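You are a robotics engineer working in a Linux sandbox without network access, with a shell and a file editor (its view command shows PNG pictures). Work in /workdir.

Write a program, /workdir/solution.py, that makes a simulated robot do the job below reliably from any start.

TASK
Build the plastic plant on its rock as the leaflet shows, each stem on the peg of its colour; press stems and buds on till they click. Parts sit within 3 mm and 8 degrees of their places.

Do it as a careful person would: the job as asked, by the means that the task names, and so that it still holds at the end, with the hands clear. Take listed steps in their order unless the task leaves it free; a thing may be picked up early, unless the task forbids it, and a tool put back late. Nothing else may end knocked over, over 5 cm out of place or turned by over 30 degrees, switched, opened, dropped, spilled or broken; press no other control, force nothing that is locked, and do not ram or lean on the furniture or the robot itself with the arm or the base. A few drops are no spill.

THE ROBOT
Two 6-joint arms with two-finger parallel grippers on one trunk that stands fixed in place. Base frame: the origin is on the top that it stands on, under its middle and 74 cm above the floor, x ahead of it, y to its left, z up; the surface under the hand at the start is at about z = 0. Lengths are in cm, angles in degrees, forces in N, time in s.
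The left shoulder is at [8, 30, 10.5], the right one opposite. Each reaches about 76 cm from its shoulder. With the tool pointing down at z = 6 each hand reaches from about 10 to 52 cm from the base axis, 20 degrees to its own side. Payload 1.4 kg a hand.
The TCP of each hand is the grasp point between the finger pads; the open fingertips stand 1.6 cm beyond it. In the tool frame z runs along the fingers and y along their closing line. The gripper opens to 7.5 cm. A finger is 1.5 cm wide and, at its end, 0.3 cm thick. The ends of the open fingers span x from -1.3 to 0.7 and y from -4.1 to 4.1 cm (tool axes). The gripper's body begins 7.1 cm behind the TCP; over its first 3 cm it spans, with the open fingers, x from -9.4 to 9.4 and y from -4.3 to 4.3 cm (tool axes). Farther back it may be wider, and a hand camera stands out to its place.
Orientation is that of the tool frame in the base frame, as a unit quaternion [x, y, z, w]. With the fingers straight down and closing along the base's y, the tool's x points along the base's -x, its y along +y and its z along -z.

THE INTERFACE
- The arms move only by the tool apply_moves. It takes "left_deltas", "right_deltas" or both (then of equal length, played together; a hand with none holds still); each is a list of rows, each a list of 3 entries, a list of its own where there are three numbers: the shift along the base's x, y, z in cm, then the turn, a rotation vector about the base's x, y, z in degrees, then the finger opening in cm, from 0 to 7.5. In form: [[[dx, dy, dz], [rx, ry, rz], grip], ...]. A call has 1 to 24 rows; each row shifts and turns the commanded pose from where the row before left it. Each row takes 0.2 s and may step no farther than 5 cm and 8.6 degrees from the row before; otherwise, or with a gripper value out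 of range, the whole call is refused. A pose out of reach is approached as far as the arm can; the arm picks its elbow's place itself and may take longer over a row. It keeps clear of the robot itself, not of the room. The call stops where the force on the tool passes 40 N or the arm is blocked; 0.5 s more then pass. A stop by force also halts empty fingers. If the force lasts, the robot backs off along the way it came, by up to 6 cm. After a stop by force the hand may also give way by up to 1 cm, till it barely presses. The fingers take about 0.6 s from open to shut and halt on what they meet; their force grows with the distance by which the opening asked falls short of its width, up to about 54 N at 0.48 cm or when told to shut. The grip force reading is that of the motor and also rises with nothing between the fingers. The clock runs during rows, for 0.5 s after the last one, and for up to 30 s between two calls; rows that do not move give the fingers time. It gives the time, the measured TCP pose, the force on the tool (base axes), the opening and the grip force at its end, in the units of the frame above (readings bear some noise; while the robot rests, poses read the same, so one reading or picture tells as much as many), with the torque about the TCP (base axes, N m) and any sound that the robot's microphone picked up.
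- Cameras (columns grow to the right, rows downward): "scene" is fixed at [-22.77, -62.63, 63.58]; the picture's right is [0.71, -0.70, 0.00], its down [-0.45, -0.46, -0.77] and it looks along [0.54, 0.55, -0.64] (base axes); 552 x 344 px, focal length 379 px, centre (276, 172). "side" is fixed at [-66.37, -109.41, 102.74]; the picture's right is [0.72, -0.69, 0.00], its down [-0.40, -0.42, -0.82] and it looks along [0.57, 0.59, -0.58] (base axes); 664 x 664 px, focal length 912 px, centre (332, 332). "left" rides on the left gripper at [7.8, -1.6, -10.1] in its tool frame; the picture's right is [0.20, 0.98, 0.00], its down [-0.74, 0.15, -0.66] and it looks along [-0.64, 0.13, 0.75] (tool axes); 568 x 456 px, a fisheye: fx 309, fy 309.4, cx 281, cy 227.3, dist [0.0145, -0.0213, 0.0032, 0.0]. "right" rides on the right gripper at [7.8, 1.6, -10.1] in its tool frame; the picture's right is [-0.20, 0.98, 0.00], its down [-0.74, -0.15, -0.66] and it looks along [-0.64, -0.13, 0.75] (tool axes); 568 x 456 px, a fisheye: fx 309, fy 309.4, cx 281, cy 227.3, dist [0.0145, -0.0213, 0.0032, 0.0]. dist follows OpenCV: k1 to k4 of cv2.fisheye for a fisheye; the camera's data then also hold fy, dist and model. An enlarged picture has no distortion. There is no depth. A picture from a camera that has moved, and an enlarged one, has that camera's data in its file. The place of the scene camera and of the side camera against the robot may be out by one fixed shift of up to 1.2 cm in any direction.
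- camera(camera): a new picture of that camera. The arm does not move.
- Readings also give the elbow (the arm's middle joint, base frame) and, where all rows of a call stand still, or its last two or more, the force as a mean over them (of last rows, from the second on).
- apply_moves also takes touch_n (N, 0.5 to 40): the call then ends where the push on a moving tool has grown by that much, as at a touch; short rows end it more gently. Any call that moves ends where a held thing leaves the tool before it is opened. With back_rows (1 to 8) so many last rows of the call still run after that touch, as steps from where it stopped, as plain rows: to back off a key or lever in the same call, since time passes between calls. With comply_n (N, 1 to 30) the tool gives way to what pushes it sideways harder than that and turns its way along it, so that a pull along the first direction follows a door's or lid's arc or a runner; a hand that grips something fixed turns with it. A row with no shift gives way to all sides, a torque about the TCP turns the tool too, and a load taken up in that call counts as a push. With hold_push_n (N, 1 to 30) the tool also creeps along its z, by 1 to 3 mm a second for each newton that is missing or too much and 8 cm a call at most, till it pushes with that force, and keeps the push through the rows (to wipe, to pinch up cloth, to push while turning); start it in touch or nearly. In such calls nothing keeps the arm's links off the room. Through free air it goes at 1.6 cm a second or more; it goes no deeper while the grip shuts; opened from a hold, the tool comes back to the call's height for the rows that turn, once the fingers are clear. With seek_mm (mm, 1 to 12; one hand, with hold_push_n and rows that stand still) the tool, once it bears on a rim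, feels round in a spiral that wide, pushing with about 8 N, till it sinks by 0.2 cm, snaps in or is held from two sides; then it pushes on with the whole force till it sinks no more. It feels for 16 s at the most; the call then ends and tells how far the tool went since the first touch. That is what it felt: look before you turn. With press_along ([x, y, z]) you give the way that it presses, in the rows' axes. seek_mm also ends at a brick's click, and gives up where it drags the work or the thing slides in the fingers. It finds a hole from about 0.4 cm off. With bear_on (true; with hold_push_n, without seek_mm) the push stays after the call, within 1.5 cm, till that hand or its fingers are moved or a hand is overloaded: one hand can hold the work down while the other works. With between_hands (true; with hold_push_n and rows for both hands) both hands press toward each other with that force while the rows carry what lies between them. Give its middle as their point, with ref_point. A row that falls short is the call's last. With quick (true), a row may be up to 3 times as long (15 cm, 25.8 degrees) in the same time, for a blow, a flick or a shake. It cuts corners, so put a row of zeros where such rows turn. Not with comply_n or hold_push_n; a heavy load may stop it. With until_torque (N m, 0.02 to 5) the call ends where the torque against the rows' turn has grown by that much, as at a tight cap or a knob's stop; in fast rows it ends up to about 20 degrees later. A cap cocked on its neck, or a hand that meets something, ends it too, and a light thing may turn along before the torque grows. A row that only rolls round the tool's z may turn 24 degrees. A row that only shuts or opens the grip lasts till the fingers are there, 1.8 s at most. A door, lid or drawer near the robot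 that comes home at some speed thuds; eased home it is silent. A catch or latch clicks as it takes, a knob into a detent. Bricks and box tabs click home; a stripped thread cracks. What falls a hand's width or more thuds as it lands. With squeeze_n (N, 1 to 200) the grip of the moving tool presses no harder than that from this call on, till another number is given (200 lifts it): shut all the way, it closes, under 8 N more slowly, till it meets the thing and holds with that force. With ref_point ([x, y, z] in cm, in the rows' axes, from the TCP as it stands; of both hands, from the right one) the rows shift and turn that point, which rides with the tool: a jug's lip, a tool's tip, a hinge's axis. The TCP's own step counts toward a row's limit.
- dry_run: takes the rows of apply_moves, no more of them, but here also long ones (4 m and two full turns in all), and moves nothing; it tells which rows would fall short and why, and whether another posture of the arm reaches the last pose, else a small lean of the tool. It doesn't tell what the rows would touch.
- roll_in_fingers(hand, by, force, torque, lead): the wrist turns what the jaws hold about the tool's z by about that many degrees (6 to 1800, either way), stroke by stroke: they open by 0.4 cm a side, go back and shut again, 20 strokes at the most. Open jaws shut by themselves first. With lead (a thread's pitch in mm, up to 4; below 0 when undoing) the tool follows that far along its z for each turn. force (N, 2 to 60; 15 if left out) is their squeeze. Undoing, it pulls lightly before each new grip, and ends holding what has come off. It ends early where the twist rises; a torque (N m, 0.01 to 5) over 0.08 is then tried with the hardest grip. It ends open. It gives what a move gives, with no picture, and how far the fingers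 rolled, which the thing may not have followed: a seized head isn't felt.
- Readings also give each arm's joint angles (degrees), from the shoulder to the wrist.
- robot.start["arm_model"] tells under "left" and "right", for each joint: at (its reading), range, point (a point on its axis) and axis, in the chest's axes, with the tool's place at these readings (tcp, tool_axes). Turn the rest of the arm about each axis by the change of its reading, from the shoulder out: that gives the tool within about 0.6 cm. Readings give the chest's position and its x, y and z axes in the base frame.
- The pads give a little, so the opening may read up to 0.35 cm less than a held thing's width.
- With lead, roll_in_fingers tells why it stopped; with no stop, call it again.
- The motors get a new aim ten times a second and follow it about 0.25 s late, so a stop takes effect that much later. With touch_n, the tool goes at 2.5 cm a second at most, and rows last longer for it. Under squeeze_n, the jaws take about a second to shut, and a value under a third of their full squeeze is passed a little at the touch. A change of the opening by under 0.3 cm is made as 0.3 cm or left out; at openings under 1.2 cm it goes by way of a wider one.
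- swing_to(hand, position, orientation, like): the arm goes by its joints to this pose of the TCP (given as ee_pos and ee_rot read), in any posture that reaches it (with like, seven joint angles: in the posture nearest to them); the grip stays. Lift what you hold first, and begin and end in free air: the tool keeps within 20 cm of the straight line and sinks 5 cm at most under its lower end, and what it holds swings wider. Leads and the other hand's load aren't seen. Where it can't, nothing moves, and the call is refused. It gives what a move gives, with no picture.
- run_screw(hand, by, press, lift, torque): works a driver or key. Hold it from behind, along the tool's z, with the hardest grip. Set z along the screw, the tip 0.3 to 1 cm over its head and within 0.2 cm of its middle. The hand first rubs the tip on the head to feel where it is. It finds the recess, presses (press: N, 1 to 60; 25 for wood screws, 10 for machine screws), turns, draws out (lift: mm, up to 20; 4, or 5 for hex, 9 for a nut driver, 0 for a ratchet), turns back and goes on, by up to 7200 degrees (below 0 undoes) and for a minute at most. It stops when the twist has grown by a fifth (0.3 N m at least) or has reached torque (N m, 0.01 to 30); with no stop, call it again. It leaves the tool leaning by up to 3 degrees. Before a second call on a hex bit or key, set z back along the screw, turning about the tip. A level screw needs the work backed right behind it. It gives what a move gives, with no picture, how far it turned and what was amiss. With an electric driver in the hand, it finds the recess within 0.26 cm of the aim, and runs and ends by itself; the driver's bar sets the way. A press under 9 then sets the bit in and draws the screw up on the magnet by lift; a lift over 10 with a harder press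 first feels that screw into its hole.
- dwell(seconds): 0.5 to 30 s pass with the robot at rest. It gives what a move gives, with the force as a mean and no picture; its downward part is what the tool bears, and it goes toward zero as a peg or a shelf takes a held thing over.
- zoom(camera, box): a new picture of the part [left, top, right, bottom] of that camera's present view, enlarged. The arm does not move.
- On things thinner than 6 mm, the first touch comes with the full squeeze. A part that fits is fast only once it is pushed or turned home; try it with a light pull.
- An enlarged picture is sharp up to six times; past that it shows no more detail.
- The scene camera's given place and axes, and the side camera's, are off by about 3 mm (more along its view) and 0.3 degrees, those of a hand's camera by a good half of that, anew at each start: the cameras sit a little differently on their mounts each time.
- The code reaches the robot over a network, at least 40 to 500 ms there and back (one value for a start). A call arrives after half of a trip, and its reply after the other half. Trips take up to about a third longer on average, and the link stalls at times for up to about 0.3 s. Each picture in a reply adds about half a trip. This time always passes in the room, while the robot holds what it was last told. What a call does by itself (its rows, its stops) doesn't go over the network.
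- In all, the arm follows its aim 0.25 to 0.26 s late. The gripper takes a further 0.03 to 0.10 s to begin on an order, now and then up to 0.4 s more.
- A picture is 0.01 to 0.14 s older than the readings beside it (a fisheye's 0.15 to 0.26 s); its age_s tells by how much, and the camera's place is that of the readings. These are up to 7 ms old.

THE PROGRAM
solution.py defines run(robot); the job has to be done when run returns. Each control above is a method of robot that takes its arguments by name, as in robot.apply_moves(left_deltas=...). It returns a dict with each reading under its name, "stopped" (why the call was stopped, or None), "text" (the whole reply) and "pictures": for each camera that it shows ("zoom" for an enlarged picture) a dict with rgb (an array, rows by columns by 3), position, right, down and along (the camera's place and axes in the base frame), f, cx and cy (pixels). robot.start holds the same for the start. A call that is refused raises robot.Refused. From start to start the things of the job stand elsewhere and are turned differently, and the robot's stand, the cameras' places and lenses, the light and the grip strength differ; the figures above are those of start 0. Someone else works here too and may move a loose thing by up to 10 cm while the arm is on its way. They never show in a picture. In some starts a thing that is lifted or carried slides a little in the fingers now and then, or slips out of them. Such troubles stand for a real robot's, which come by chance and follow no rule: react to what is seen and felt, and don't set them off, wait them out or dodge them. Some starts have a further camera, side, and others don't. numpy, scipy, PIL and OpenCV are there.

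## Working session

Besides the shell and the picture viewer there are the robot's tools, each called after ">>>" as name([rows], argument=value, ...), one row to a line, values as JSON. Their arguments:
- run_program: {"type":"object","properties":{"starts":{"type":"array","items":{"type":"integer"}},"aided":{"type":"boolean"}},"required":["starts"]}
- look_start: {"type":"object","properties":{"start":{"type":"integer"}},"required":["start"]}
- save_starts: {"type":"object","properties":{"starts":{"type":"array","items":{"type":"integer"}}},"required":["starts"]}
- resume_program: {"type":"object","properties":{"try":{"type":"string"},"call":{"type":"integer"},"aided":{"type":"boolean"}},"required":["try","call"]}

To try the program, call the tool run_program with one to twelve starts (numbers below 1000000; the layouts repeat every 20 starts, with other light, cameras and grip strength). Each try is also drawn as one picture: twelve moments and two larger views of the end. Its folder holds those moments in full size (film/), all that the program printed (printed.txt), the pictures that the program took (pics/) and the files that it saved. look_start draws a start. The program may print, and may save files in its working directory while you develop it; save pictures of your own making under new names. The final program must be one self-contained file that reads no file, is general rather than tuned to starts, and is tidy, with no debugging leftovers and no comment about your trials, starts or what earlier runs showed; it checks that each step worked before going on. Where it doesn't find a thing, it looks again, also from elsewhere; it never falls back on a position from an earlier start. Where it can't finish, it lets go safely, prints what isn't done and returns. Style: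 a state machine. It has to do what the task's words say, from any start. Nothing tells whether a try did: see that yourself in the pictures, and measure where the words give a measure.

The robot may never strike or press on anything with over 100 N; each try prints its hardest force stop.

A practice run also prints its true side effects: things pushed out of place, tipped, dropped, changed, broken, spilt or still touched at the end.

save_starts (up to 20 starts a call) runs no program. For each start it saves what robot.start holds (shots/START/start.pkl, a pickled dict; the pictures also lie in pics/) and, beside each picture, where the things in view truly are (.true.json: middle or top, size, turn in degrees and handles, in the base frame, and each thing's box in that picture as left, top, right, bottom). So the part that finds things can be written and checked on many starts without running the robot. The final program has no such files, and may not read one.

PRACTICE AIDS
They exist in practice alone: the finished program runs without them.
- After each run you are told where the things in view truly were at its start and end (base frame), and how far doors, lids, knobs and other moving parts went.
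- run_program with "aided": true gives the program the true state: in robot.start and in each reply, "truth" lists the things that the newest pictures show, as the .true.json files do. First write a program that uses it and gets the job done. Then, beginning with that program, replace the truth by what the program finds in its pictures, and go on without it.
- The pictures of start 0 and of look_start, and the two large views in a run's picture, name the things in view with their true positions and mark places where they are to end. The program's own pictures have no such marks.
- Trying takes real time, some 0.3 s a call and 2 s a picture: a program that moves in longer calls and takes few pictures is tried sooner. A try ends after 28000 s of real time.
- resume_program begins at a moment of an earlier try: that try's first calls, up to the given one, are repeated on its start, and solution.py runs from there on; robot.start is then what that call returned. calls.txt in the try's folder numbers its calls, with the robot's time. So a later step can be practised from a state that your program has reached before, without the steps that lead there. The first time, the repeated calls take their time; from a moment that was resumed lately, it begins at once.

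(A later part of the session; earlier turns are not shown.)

```bash
cd /workdir; cat src/e_find.py; cat dev/dbg.py dev/t_drop.py
```

```text
# --------------------------------------------------------------------------------------------
# Finding things

CELL = 0.25
SIGHT = 40.0  # how far from the camera's foot point parts are looked for
GROUND = np.stack(np.meshgrid(np.arange(5, 58, CELL), np.arange(-64, 64, CELL), [0.0]), -1)[:, :, 0]
LOOKOUTS = [(45, 24, 22, 20), (0, 24, 22, 20), (-20, 16, 13, -6), (-45, 24, 22, 20), (45, 16, 13, -6),
            (85, 24, 22, 20), (20, 30, 28, 35), (60, 28, 20, 45), (-75, 16, 13, -6)]


def overhead(view, colour, height):
    """Map of the table: how much the picture shows this colour at this height over each cell."""
    return sample(view.tint(colour) * (view.covered == 0), view.project(GROUND + UP * height))


def cell_of(place):
    return np.round((place - GROUND[0, 0])[:2] / CELL).astype(int)[::-1]


def peaks(score, least, count, apart):
    """The cells where a map is highest, at least so far apart."""
    score, found = score.astype(np.float32), []
    while len(found) < count and score.max() > least:
        column, row = cv2.minMaxLoc(score)[3]
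        found.append(GROUND[row, column])
        cv2.circle(score, (column, row), int(apart / CELL), 0, -1)
    return found


def patches(view, colour, radius, height):
    """Map of lone patches of about this radius."""
    tint = overhead(view, colour, height)
    _, labels, stats, _ = cv2.connectedComponentsWithStats(np.uint8(tint > 0.2))
    tint *= (stats[:, cv2.CC_STAT_AREA] * CELL ** 2 < 6 * radius ** 2 + 12)[labels]
    return blur(tint, 0.5 * radius / CELL) - blur(tint, 1.5 * radius / CELL)


def bars(view, colour, axis):
    """Map of the sockets of stems that point along this axis: thin bars with a thick end."""
    def bar(points, half):
        across = unit(np.cross(points - view.pose.p, axis)) * half
        middle = sample(view.log, view.project(points))
        left, right = (middle - sample(view.log, view.project(points + s * across)) for s in (1, -1))
        if colour == "white":
            left, right = np.maximum(left, 0), np.maximum(right, 0)
        return ramp(np.sqrt(np.maximum(0, (left * right).sum(-1))), 0.04, 0.22)

    score, sockets = cv2.erode(overhead(view, colour, 1.1), np.ones((3, 3))), GROUND + 1.1 * UP
    for measure in (lambda points: bar(points, 1.2),
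                    lambda points: np.mean([bar(points + axis * d, 0.55) for d in np.linspace(1.9, 6.2, 7)], 0)):
        seen = score > 0.25
        if seen.any():
            score[seen] *= measure(sockets[seen])
    return score


def hints(view, kind, fallen_at=None):
    """What a wide picture suggests of parts of this kind, near the camera and in plain view:
    a list of likely poses for each. fallen_at: a place near which to look for a lying stem."""
    if kind.form == "stem":
        axes = [UP] if fallen_at is None else [turn(2, yaw)[:, 0] for yaw in range(0, 360, 6)]
        maps = np.array([bars(view, kind.colour, axis) for axis in axes])
        if fallen_at is not None:
            maps *= norm((GROUND - fallen_at)[..., :2], axis=-1) < 18
        found = [(place, axes[maps[(slice(None), *cell_of(place))].argmax()])
                 for place in peaks(maps.max(0), 0.27, 12, 2.5)]
        # A standing stem looks much like one that lies pointing away, so standing is tried first.
        guesses = [[Pose(place + 1.1 * UP - 0.7 * axis, swing(UP, axis))]
                   for place, seen in found for axis in [UP] + [seen] * (fallen_at is not None)]
    else:
        guesses = [resting(kind, place) for place in
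                   peaks(patches(view, kind.colour, kind.radius, 1.3), 0.1, 10, 1.6 * kind.radius + 0.5)]
    bulk = lathe((0.8 * kind.radius, 0.1), (0.8 * kind.radius, min(kind.height, 4.6)), sides=8)
    return [poses for poses in guesses if norm((poses[0].p - view.pose.p)[:2]) < SIGHT
            and view.bares(poses[0] @ bulk) > 0.8][:6]


def rock_hints(view):
    """Poses of the rock that a wide picture suggests: a brown disc between a white and a black."""
    light = sample(view.log.mean(-1), view.project(GROUND + UP * ROCK_TOP))
    contrast = blur(light, 0.6 / CELL) - blur(light, 2.0 / CELL)
    maps = {stem: cv2.dilate(blur(overhead(view, stem, ROCK_TOP), 0.5 / CELL) * ramp(contrast, 0, full),
                             np.ones((5, 5))) for stem, full in (("white", 0.15), ("black", -0.3))}
    found = []
    for middle in peaks(patches(view, "brown", 1.35, ROCK_TOP), 0.12, 4, 3):
        rocks = [Pose(middle + UP * ROCK_TOP, turn(2, yaw)) for yaw in range(0, 360, 3)]
        scores = 1.0
        for stem, tint in maps.items():
            places = np.array([rock @ [PEG_PLACES[stem], 0, 0] for rock in rocks])
            scores = scores * sample(tint, (places - GROUND[0, 0])[:, :2] / CELL)
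        found.append((scores.max(), rocks[scores.argmax()]))
    return [rock for score, rock in sorted(found, key=lambda entry: -entry[0]) if score > 0.12]


def resting(kind, place):
    """The ways in which a part may rest on the table with its middle over a place."""
    upright = Pose(place + UP * TRAY_FLOOR)
    if kind.form == "ring":
        upturned = Pose(upright.along(kind.height), turn(0, 180))
        return spun(upright, kind.period, 6.0) + spun(upturned, kind.period, 6.0)
    if kind.form == "stem":
        return [upright]
    lying = Pose(place + [-1.6, 0, TRAY_FLOOR + 0.63], turn(1, 81))
    return [upright] + [lying.turned(turn(2, yaw), place) for yaw in range(0, 360, 15)]


def settled(pose):
    """The pose set upright or upside down, if it nearly is."""
    return pose if 9 < pose.tilt < 171 else pose.turned(swing(pose.axis, UP * np.sign(pose.axis[2])))


def match_over(view, twin, guesses):
    """Fits a ring together with the like one under it, so that neither is taken for the other."""
    shape, colour, pairs = twin.kind.shape, twin.kind.colour, []
    for guess in guesses:
        under = shape.placed(Pose(-UP * HUB_HEIGHT, turn(2, Part(twin.kind, guess).spin_to(twin.pose))))
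        pairs.append((match(view, Shape(*shape.pieces, *under.pieces), colour, [guess], 1.5, tries=1), under))
    both, under = max(pairs, key=lambda pair: pair[0].quality)
    alone = match(view, shape, colour, spun(twin.pose, 8), 1.5)
    note("twin %.2f %.2f" % (both.quality, alone.quality))
    if alone.quality > both.quality + 0.12:
        return Match(both.pose, 0.0)
    return refine(view, shape, colour, both.pose, (0.2, 4.0), under)


@dataclass(eq=False)
class Sighting:
    """A thing as a hand's camera saw it; its place follows the arm's calibration."""
    kind: Kind
    arm: Arm
    motors: np.ndarray
    local: Pose  # in the tool's frame

    @property
    def distance(self):
        return norm(self.local.p - self.arm.mount.p)

    def grounded(self):
        """The pose slid along the line of sight onto its floor, and by how much that raised it."""
        tool = self.arm.forward(self.motors + self.arm.offsets)
        pose = tool @ self.local
        floor = ROCK_TOP if self.kind.form == "disc" else TRAY_FLOOR
        rise = floor - (pose @ self.kind.shape.corners)[:, 2].min()
        sight = pose.p - tool @ self.arm.mount.p
        return pose.shifted(sight * rise / sight[2]), rise

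    @property
    def pose(self):
        return self.grounded()[0]


def calibrate(arms, sightings):
    """Fits the joints' zero offsets so that rings lie flat and all sightings of a thing agree."""
    places = {s: s.pose.p for s in sightings}
    pairs = [(a, b) for a, b in combinations(sightings, 2) if a.kind is b.kind
             and (a.kind.form == "disc" or norm(places[a] - places[b]) < 3)]
    flat = [s for s in sightings if s.kind.period and s.pose.tilt < 12]
    drifts = [arm.jacobian(arm.posture(0, 30, 6, 10))[:3] for arm in arms]

    def misfit(offsets):
        for arm, own in zip(arms, offsets.reshape(2, 6)):
            arm.offsets = own.copy()
        seen = {s: s.grounded() for s in sightings}
        errors = [[0.0], *(np.r_[np.degrees(seen[s][0].axis[:2]) / 1.0, seen[s][1] / 0.7] for s in flat),
                  *((seen[a][0].p - seen[b][0].p)[:2] / 0.5 for a, b in pairs)]
        errors = np.concatenate(errors)
        return np.r_[errors / (1 + errors ** 2 / 4) ** 0.25, offsets / 2.5,
                     np.concatenate([drift @ arm.offsets for drift, arm in zip(drifts, arms)]) / 0.35]

    misfit(least_squares(misfit, np.concatenate([arm.offsets for arm in arms]), ftol=1e-3).x)


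class Finder:
    """Looks for the parts and the rock with the hands' cameras."""

    def __init__(self, rig, scene, planner):
        self.rig, self.scene, self.planner = rig, scene, planner
        self.sightings = []
        self.calibrated = False
        self.traces = {}    # where each stem was last seen or held
        self.fruitless = 0  # surveys in a row that did not find the next part

    def look(self, arm, point=None, radius=None):
        """A picture with the hand's own fingers and body marked as hiding what is behind them."""
        view = self.rig.look(arm, point, radius)
        view.cover(fingers(arm.width), arm.tool)
        view.cover(Shape(block(*palm(arm.width), 3.0)), arm.tool)
        return view

    def inspect(self, arm, kind, guesses, reach):
        """The best fit of a loose part near the guesses, from an enlarged picture."""
        aslant = kind.form == "stem" and guesses[0].tilt > 5
        height = kind.height / 2 if aslant else min(kind.height / 2, 2.5)
        view = self.look(arm, guesses[0].along(height), max(kind.radius, height) + reach)
        if kind.form == "stem":
            guesses = tipped(guesses[0], 12, 2) if aslant else rocked(view, guesses[0], 9)
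        found = match(view, kind.shape, kind.colour, guesses, reach, (1.0, 5.0 if kind.period else 2.0))
        if kind.period and 0.35 < found.quality < 0.8:
            guesses = [pose for lean in tipped(found.pose, 28, 14) for pose in spun(lean, 16, 8.0)]
            again = match(view, kind.shape, kind.colour, guesses, 1.0, (1.0, 6.0))
            found = max(found, again, key=lambda m: m.quality)
        return found

    def inspect_load(self, arm):
        """Measures how the part sits in the fingers; returns whether it is seen there."""
        kind, guess = arm.load.kind, arm.tool @ arm.load.pose
        view = self.look(arm, guess.along(min(kind.height / 2, 1.5)), max(kind.radius, 2.2) + 1.2)
        found = match(view, kind.shape, kind.colour, spun(guess, 8) if kind.period else rocked(view, guess, 18),
                      1.0, (0.4, 2.0))
        if found.quality < 0.72:
            slid = [guess.shifted(-guess.axis * way) for way in range(4 if kind.form == "stem" else 1)]
            swung = [start.turned(rotation(arm.tool.R[:, 1] * angle), arm.tool.along(0.8))
                     for start in slid for angle in range(-30, 31, 10)]
            guesses = [pose for start in swung
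                       for pose in (spun(start, kind.period, 8.0) if kind.period else rocked(view, start, 12, 4.0))]
            again = match(view, kind.shape, kind.colour, guesses, 2.0, (0.7, 5.0), tries=5)
            found = again if again.quality > found.quality + 0.12 else found
        note("load %.2f" % found.quality, found.pose.p - guess.p, "turn %.0f" % norm(rotation_vector(found.pose.R @ guess.R.T)), arm.width)
        if found.quality < (0.5 if kind.period else 0.58):
            return False
        arm.load.pose = arm.tool.inverse() @ found.pose
        if kind.period and found.quality > 0.8 and arm.width < kind.grip_width:
            # A hub lies midway between the fingers, so any offset is that of the camera's mount.
            offset = np.array([0, arm.load.pose.along(kind.grip_height)[1] / 2, 0])
            arm.mount, arm.load.pose = arm.mount.shifted(-offset), arm.load.pose.shifted(-offset)
        return True

    def inspect_threaded(self, arm, part, span):
        """The pose of a part on its stem, spun by no more than about half the span; or None."""
        kind = part.kind
        view = self.look(arm, part.pose.along(1.0), max(kind.radius, 2.0) + 1.5)
        guesses = spun(part.pose, span) if kind.period else rocked(view, part.pose, 24, 2.0)
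        twins = [below for below in self.scene.fitted() if below.kind is kind and norm(below.pose.p - part.pose.p) < 3]
        if twins:
            found = match_over(view, twins[-1], guesses)
        else:
            found = match(view, kind.shape, kind.colour, guesses, 1.5, tries=5)
        note("check %.2f" % found.quality, found.pose.p - part.pose.p, "spin %.0f" % part.spin_to(found.pose))
        in_place = norm(found.pose.p - part.pose.p) < 2.0 and found.pose.tilt < 15
        return settled(found.pose) if in_place and found.quality > (0.44 if kind.period else 0.55) else None

    def overlook(self, part, first):
        """The pose of a part on its stem as the first arm, or else the other, sees it; or None."""
        for arm in (first, self.rig.other(first)):
            try:
                self.planner.park(self.rig.other(arm))
                self.planner.go(arm, arm.overlooking(part.pose.p))
            except NoWay:
                continue
            pose = self.inspect_threaded(arm, part, part.kind.period)
            if pose:
                return pose
        return None

    @staticmethod
    def sighting(arm, kind, pose):
        return Sighting(kind, arm, arm.motors.copy(), arm.tool.inverse() @ pose)

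    def inspect_rock(self, arm, guess):
        """Notes the rock's three discs, if they are there."""
        view = self.look(arm, guess.p, 10.0)
        fits = {stem: match(view, DISCS[stem].shape, stem, [guess @ Pose([x, 0, 0])], 2.0, (1.0, 2.0))
                for stem, x in PEG_PLACES.items()}
        discs = [self.sighting(arm, DISCS[stem], fit.pose) for stem, fit in fits.items()]
        rock = self.rock_from(discs)
        sound = all(fits[stem].quality > 0.45 and norm(rock @ [PEG_PLACES[stem], 0, 0] - disc.pose.p) < 1.0
                    for stem, disc in zip(fits, discs))
        self.sightings += discs * sound
        return sound

    @staticmethod
    def rock_from(sightings):
        places = {stem: [s.pose.p for s in sightings if s.kind is disc] for stem, disc in DISCS.items()}
        if not places["white"]:
            return None
        places = {stem: np.mean(seen, 0) for stem, seen in places.items()}
        return Pose(np.mean(list(places.values()), 0), turn(2, bearing(places["white"] - places["black"])))

    def parts(self):
        """The loose parts, each as it was seen from nearest by."""
        parts = []
        for seen in sorted(self.sightings, key=lambda s: s.distance):
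            part = Part(seen.kind, settled(seen.pose))
            if seen.kind.form != "disc" and all(
                    other.kind is not part.kind or norm(other.middle - part.middle) > 3 for other in parts):
                parts.append(part)
        return parts

    def missing(self, wanted):
        return Counter(wanted) - Counter(part.kind for part in self.parts())

    def untried(self, arm, form, least):
        """Whether calibration still lacks sightings of this form by this arm."""
        return not self.calibrated and sum(s.arm is arm and s.kind.form == form for s in self.sightings) < least

    def scan(self, arm, wanted):
        """Notes what the arm sees of the rock and of the wanted kinds from where it is."""
        view = self.look(arm)
        if not self.scene.fitted():
            any(self.inspect_rock(arm, guess) for guess in rock_hints(view)[:2])
        for part in self.scene.fitted():
            view.cover(Shape(part.kind.shape.corners), part.pose)
        fallen = {kind: hints(view, kind, self.traces[kind]) for kind in self.missing(wanted) if kind in self.traces}
        rock = self.rock_from(self.sightings) or self.scene.rock
        for x in PEG_PLACES.values() if rock else ():
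            view.cover(Shape(lathe((2.2, 0), (2.2, 1))), rock @ Pose([x, 0, 0]))
        for kind in sorted(set(wanted), key=lambda kind: (kind.form == "bud", kind.form, kind.colour)):
            for guesses in hints(view, kind) + fallen.get(kind, []):
                known = any(norm((part.middle - guesses[0].p)[:2]) < (3.0 if part.kind is kind else 1.5)
                            for part in self.parts())
                if (kind in self.missing(wanted) and not known) or (kind.period and self.untried(arm, "ring", 4)):
                    self.keep(arm, kind, self.inspect(arm, kind, guesses, 1.8))

    def keep(self, arm, kind, found):
        """Keeps a good fit of something that rests on the table and is not on the plant."""
        seen = self.sighting(arm, kind, found.pose)
        fitted = any(norm((part.pose.p - found.pose.p)[:2]) < 2 for part in self.scene.fitted())
        least = 0.68 if kind.period else 0.92 if Part(kind, found.pose).awkward else 0.8
        if found.quality > least - 0.04 * min(self.fruitless, 3) and abs(seen.grounded()[1]) < 5 and not fitted:
            self.sightings.append(seen)

    def lookouts(self):
        """The arms and postures to look from: round the table, and once at the rock."""
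        for lookout in LOOKOUTS:
            for arm in self.rig.arms:
                yield arm, arm.posture(*lookout)
            for arm in self.rig.arms:
                rock = self.rock_from(self.sightings)
                if rock and self.untried(arm, "disc", 6):
                    yield arm, arm.overlooking(rock.p)

    def survey(self, wanted):
        """Looks round till the rock and all wanted parts are found, or all lookouts are used."""
        self.sightings = []
        for arm, posture in self.lookouts():
            try:
                self.planner.park(self.rig.other(arm))
                self.planner.go(arm, posture)
            except NoWay:
                continue
            self.scan(arm, wanted)
            if not self.calibrated:
                calibrate(self.rig.arms, self.sightings)
            self.scene.rock = self.rock_from(self.sightings) or self.scene.rock
            if self.scene.rock and not self.missing(wanted) and not any(
                    self.untried(arm, "disc", 3) or self.untried(arm, "ring", 2) for arm in self.rig.arms):
                break
        self.calibrated = self.scene.rock is not None
        self.scene.loose = self.parts()
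        self.fruitless = 0 if any(part.kind is wanted[0] for part in self.scene.loose) else self.fruitless + 1
        for part in self.scene.loose:
            self.trace(part)

    def trace(self, part):
        """Remembers a stem's place, since one that falls is looked for near there."""
        if part.kind.form == "stem":
            self.traces[part.kind] = part.pose.p

# ---------------- development only ----------------
import pickle, os, time
np.set_printoptions(precision=2,suppress=True,linewidth=200)
LOG=[]; VIEWS=[]; _n=[0]
def _draw(view,shape,pose,hidden,col):
    pts,_=view.outline(shape,pose,hidden,2.0)
    if len(pts):
        u=np.round(view.project(pose@pts)).astype(int); view.dbg[u[:,1],u[:,0]]=col
_vinit=View.__init__
def _vi(self,picture,pose,cast=1.0):
    _vinit(self,picture,pose,cast)
    if np.isscalar(cast): return
    self.dbg=picture['rgb'].copy(); _n[0]+=1; self.n=_n[0]
    self.meta={k:(v if k!='rgb' else v.shape) for k,v in picture.items()}; self.meta['cast']=cast
    VIEWS.append(dict(n=self.n,meta=self.meta,cam=(pose.p,pose.R)))
    os.makedirs('v',exist_ok=True); cv2.imwrite(f'v/raw_{self.n:03d}.png',picture['rgb'][...,::-1])
View.__init__=_vi
_match=match
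def match(view,shape,colour,guesses,reach,spread=(0.7,3.0),hidden=None,tries=3):
    m=_match(view,shape,colour,guesses,reach,spread,hidden,tries)
    _draw(view,shape,m.pose,hidden,(255,0,255) if colour not in('purple','pink','red') else (0,255,0))
    view.k=getattr(view,'k',0)+1
    if view.k<8: cv2.putText(view.dbg,f'{view.n} {colour} {m.quality:.2f}',(3,16*view.k),0,.55,(255,255,0),1)
    cv2.imwrite(f'v/fit_{view.n:03d}.jpg',view.dbg[...,::-1],[1,92])
    P=lambda p:(p.p,p.R)
    LOG.append(dict(n=view.n,meta=view.meta,cam=P(view.pose),colour=colour,pieces=shape.pieces if len(shape.pieces)<5 else None,guesses=[P(g) for g in guesses],reach=reach,spread=spread,hidden=hidden.pieces if hidden else None,pose=P(m.pose),q=m.quality))
    return m
_send=Rig.send
MOVES=[]; REP=[]
def _s(self,a,aims,rest=0,**o):
    b=(a.aim.copy(),a.motors.copy())
    try: _send(self,a,aims,rest,**o)
    finally: MOVES.append(dict(side=a.side,aim0=b[0],m0=b[1],aims=np.array(aims),aim=a.aim.copy(),m=a.motors.copy(),force=a.force.copy(),width=a.width,n=_n[0]))
_settle=Rig.settle
def _st(self,a):
    if abs(a.motors-a.aim).max()>1.2: note('astray',a.side,a.motors-a.aim)
    _settle(self,a)
Rig.settle=_st
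Rig.send=_s
_T=[0]; _NF=open(os.devnull,'w')
def note(*a): print(f'[{_T[0]:.0f} #{_n[0]}]',*a,file=_NF,flush=True)
import io
STATES=[]; _CALLS=[0]
_SHARED={**{'K'+k:v for k,v in KINDS.items()},**{'D'+k:v for k,v in DISCS.items()}}; _IDS={id(v):k for k,v in _SHARED.items()}
class _P(pickle.Pickler):
    def persistent_id(s,o):
        if id(o) in _IDS: return _IDS[id(o)]
        if type(o).__name__=='W': return 'robot'
        if isinstance(o,np.ndarray) and o.dtype==np.uint8 and o.ndim==3: return 'img%d,%d'%o.shape[:2]
    def reducer_override(s,o):
        if isinstance(o,type) and globals().get(o.__name__) is o and o.__module__==__name__: return eval,('__import__("builtins")._CLS["%s"]'%o.__name__,)
        return NotImplemented
def load_state(blob,robot=None):
    import builtins; builtins._CLS=globals()
    class U(pickle.Unpickler):
        def persistent_load(s,k): return robot if k=='robot' else np.zeros((*eval(k[3:]),3),np.uint8) if k[:3]=='img' else _SHARED[k]
    j=U(io.BytesIO(blob)).load()
    if not hasattr(j.planner,'failed'): j.planner.failed=[]
    j.planner.failed=[f for f in j.planner.failed if isinstance(f,tuple)]
    if not hasattr(j.finder,'traces'): j.finder.traces={}; j.finder.fruitless=0
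    if not hasattr(j,'regrips'): j.regrips=0; j.flaws=[]
    if not hasattr(j.scene,'leeway'): j.scene.leeway=LEEWAYS[0]
    if not hasattr(j,'put_aside'): j.put_aside=False
    for a in j.rig.arms:
        if not hasattr(a,'cast'): a.cast=np.ones(3)
        if not hasattr(a,'load'): a.load=j.__dict__.get('load') if j.plan and j.plan.arm is a else None
    return j
def _trace(name):
    f=getattr(Job,name)
    def g(self):
        note(name.upper(),*(self.steps[0] if self.steps and name in('approach',) else ()),*((self.arm.side,self.plan.part.pose.p,'pitch %.0f'%np.degrees(np.arcsin(-(swing(self.plan.part.pose.axis,UP)@self.plan.tool.R)[2,0])),'spot' if self.plan.spot else '') if name=='approach' else ()))
        if name in('choose','carry','survey','release','recover','press','grasp','hold_out','take_over'):
            b=io.BytesIO(); _P(b).dump(self); STATES.append((_CALLS[0],name,_n[0],b.getvalue())); note('call',_CALLS[0]) if name=='choose' else 0
        return f(self)
    setattr(Job,name,g)
if 'Job' in globals():
    for _s_ in State:
        if _s_.name!='DONE': _trace(_s_.name.lower())
_print=print; _NP=[0]
def print(*a,**k):
    _NP[0]+='file' not in k
    if 'file' in k or _NP[0]<6 or _NF.name==os.devnull or a[0].startswith(('not done','real')): _print(*a,**k)
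    if 'file' not in k: _print(f'[{_T[0]:.0f} #{_n[0]}] !!',*a,file=_NF,flush=True)
_SKIP=('left_','right_','chest','t:')
def _wrap_robot(robot):
    am=robot.apply_moves
    def f(**kw):
        r=am(**kw); _T[0]=r['t']; REP.append({k:v for k,v in r.items() if k not in('pictures','text')}); ex=[l for l in r['text'].split('\n') if not(l.startswith(_SKIP) or 'joints allow' in l) and l.strip()]
        if ex or r['stopped']: note('   >>',r['stopped'],ex)
        return r
    class W:
        def __getattr__(s,k):
            _CALLS[0]+=k in('apply_moves','camera','zoom','swing_to','dry_run')
            return f if k=='apply_moves' else getattr(robot,k)
    return W()
_run=run
def run(robot):
    global _NF
    t=time.time(); _NF=open('log.txt','w')
    try:
        if robot.start.get('t',0)>1 or 'right_ee_pos' not in robot.start:
            def when(b):
                d,call=b.split('\n')[0].split(); return abs(float(open(f'/workdir/runs/{d}/calls.txt').read().split('\n')[int(call)-1].split()[1])-robot.start['t'])
            head,*code=min(open('/workdir/dev/resume.txt').read().split('---\n'),key=when).split('\n'); d,call=head.split(); _CALLS[0]=int(call); print('resume',head)
            c,name,_n[0],blob=[s for s in pickle.load(open(f'/workdir/runs/{d}/states.pkl','rb')) if s[0]==int(call)][-1]
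            j=load_state(blob,_wrap_robot(robot)); env=dict(globals(),j=j,state=State[name.upper()])
            for a in j.rig.arms:
                if (a.cast==1).all():
                    pic=dict(a.picture); pic['rgb']=cv2.imread(f'/workdir/shots/x') if 0 else cv2.imread(f'/workdir/runs/{d}/pics/000_{a.side}.png')[...,::-1].copy(); a.cast=View(pic,a.mount).cast_on(fingers(7.49),Pose(np.zeros(3)))
            exec('\n'.join(code),env); j.state=env['state']; j.run()
        else: _run(_wrap_robot(robot))
    finally:
        pickle.dump(STATES,open('states.pkl','wb'))
        pickle.dump(REP,open('rep.pkl','wb')); pickle.dump(LOG,open('fits.pkl','wb')); pickle.dump(MOVES,open('moves.pkl','wb')); pickle.dump(VIEWS,open('views.pkl','wb')); print('real time',round(time.time()-t),'cpu',round(time.process_time()))

_rng=np.random.default_rng(int(time.time()*1000)%100000); _D=dict(n=None,left=None,job=None); P_DROP=0.4
_choose=Job.choose
def _ch(self):
    if _D['n']!=len(self.steps):
        _D.update(n=len(self.steps),job=self,left=int(_rng.integers(6,95)) if _rng.random()<P_DROP else None)
    return _choose(self)
Job.choose=_ch
_send2=Rig.send
def _sd(self,arm,aims,rest=0,**o):
    j=_D['job']
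    if arm.load is None or _D['left'] is None or j.scene.threaded or o or len(aims)<4: return _send2(self,arm,aims,rest,**o)
    aims=arm.in_steps(aims)
    if len(aims)<=_D['left']:
        _D['left']-=len(aims); return _send2(self,arm,aims,rest)
    k=max(1,_D['left']); _D['left']=None
    if k>20: _send2(self,arm,aims[:k-12]); aims=aims[k-12:]; k=12
    aims=(aims+[aims[-1]]*3)[:k+3]; aims+=[aims[-1]]
    rows=arm.rows_for(aims)
    for r in rows[k:]: r[2]=min(7.5,arm.width+2.2)
    self.take_in(arm,self.robot.apply_moves(**{arm.side+'_deltas':rows}),aims[-1])
    note('!! DROP',arm.load.kind.colour,(arm.tool@arm.load.pose.p).round(0))
    _send2(self,arm,[arm.aim],rest=4)
    raise Trouble('injected slip')
Rig.send=_sd
```

```bash
cd /workdir; cat dev/ed.py; awk 'length>112 {print FILENAME": "FNR": "length}' src/*.py; grep -n "note(" src/*.py | wc -l; python3 -m pyflakes --version 2>&1 | head -1; cat dev/lg.py dev/dl.py
```

```text
def sub(path,*pairs):
    s=open('/workdir/'+path).read()
    for a,b in pairs:
        assert s.count(a)==1,(path,a,s.count(a))
        s=s.replace(a,b)
    open('/workdir/'+path,'w').write(s)
src/b_vision.py: 243: 122
src/d_plan.py: 208: 113
src/d_plan.py: 235: 117
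src/d_plan.py: 350: 114
src/d_plan.py: 354: 121
src/d_plan.py: 369: 117
src/d_plan.py: 370: 122
src/d_plan.py: 404: 114
src/d_plan.py: 409: 116
src/d_plan.py: 416: 125
src/d_plan.py: 447: 120
src/d_plan.py: 465: 113
src/d_plan.py: 466: 115
src/d_plan.py: 504: 113
src/d_plan.py: 525: 114
src/e_find.py: 51: 113
src/e_find.py: 216: 116
src/e_find.py: 219: 139
src/e_find.py: 234: 119
src/e_find.py: 304: 117
src/e_find.py: 312: 114
src/f_job.py: 53: 113
src/f_job.py: 174: 113
src/f_job.py: 322: 114
src/f_job.py: 329: 173
src/f_job.py: 337: 120
src/f_job.py: 406: 116
src/f_job.py: 460: 113
src/f_job.py: 496: 113
16
python3.13: No module named pyflakes
# compact per-step summary of logs: lg.py RUN [starts]
import sys,glob,re
for d in sorted(glob.glob(f'/workdir/runs/{int(sys.argv[1]):03d}_*'),key=lambda r:int(r.split('start')[1])):
    s=d.split('start')[1]
    if sys.argv[2:] and s not in sys.argv[2:]: continue
    out=[]; cur=None
    for l in open(d+'/log.txt'):
        m=re.match(r'\[(\d+) #(\d+)\] (.*)',l)
        if not m: continue
        t,n,x=m.groups(); w=x.split()
        if w[0]=='APPROACH': out.append(f' | {w[2][:2]}>{w[1][:2]}{w[3][0].upper()}{x.split("pitch ")[1].split()[0]}{"*" if "spot" in x else ""}#{n} ')
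        elif w[0]=='align': out.append('a')
        elif w[0]=='insert': out.append(f'i{w[2]} ')
        elif w[0]=='press': out.append('p')
        elif w[0]=="slid": out.append(f"v{w[1][0]} ")
        elif w[0]=='check': out.append(f'c{w[1]}' if float(w[1])<.6 else '')
        elif w[0]=='!!': out.append(f' <{x[3:48]} #{n}> ')
        elif w[0]=='SURVEY': out.append(' SURVEY')
        elif w[0]=='>>' and 'snap' not in x: out.append(f' <{x[:90]}> ')
    print(s,''.join(out),'\n')
# what happened after each drop: dl.py RUN [starts]
import sys,glob,re
for d in sorted(glob.glob(f'/workdir/runs/{int(sys.argv[1]):03d}_*'),key=lambda r:int(r.split('start')[1])):
    s=d.split('start')[1]
    if sys.argv[2:] and s not in sys.argv[2:]: continue
    out=[]; on=False; last=None; rep=0; step=''
    def add(x,n):
        global last,rep
        if x==last: out.append('"'); return
        last=x; out.append(f' {x}#{n}')
    for l in open(d+'/log.txt'):
        m=re.match(r'\[(\d+) #(\d+)\] (.*)',l)
        if not m: continue
        t,n,x=m.groups(); w=x.split()
        if w[0]=='APPROACH': step=w[1][:2]+'<'+w[2][:2]
        if x.startswith('!! DROP'): on=True; out.append(f'\n  {step} '+re.sub(r'[. ]+',' ',x[8:])+f'#{n}:'); last=None; continue
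        if x.startswith('!! ') and not on and not any(k in x for k in('no click','real time','not done')): on=True; out.append(f'\n  ({step})')
        if not on: continue
        if w[0]=='APPROACH': add('A'+w[3][0].upper()+re.sub(r'\s+',' ',re.sub(r'(\.\d)\d*',r'\1',x[x.index('['):x.index(']')+1]))+x.split('pitch ')[1].replace(' spot','*').strip(),n)
        elif w[0]=='!!' and 'injected' not in x and 'not done' not in x and 'real' not in x: add('<'+x[3:44]+'>',n)
        elif w[0] in('HOLD_OUT','TAKE_OVER','TWIST'): add(w[0],n)
        elif w[0]=='check': add('c'+w[1]+'/'+w[-1],n)
        elif w[0]=='CONFIRM': add('CONF',n); conf=True
        elif w[0]=='CHOOSE' and last=='CONF': on=False
    print(s,''.join(out))
```

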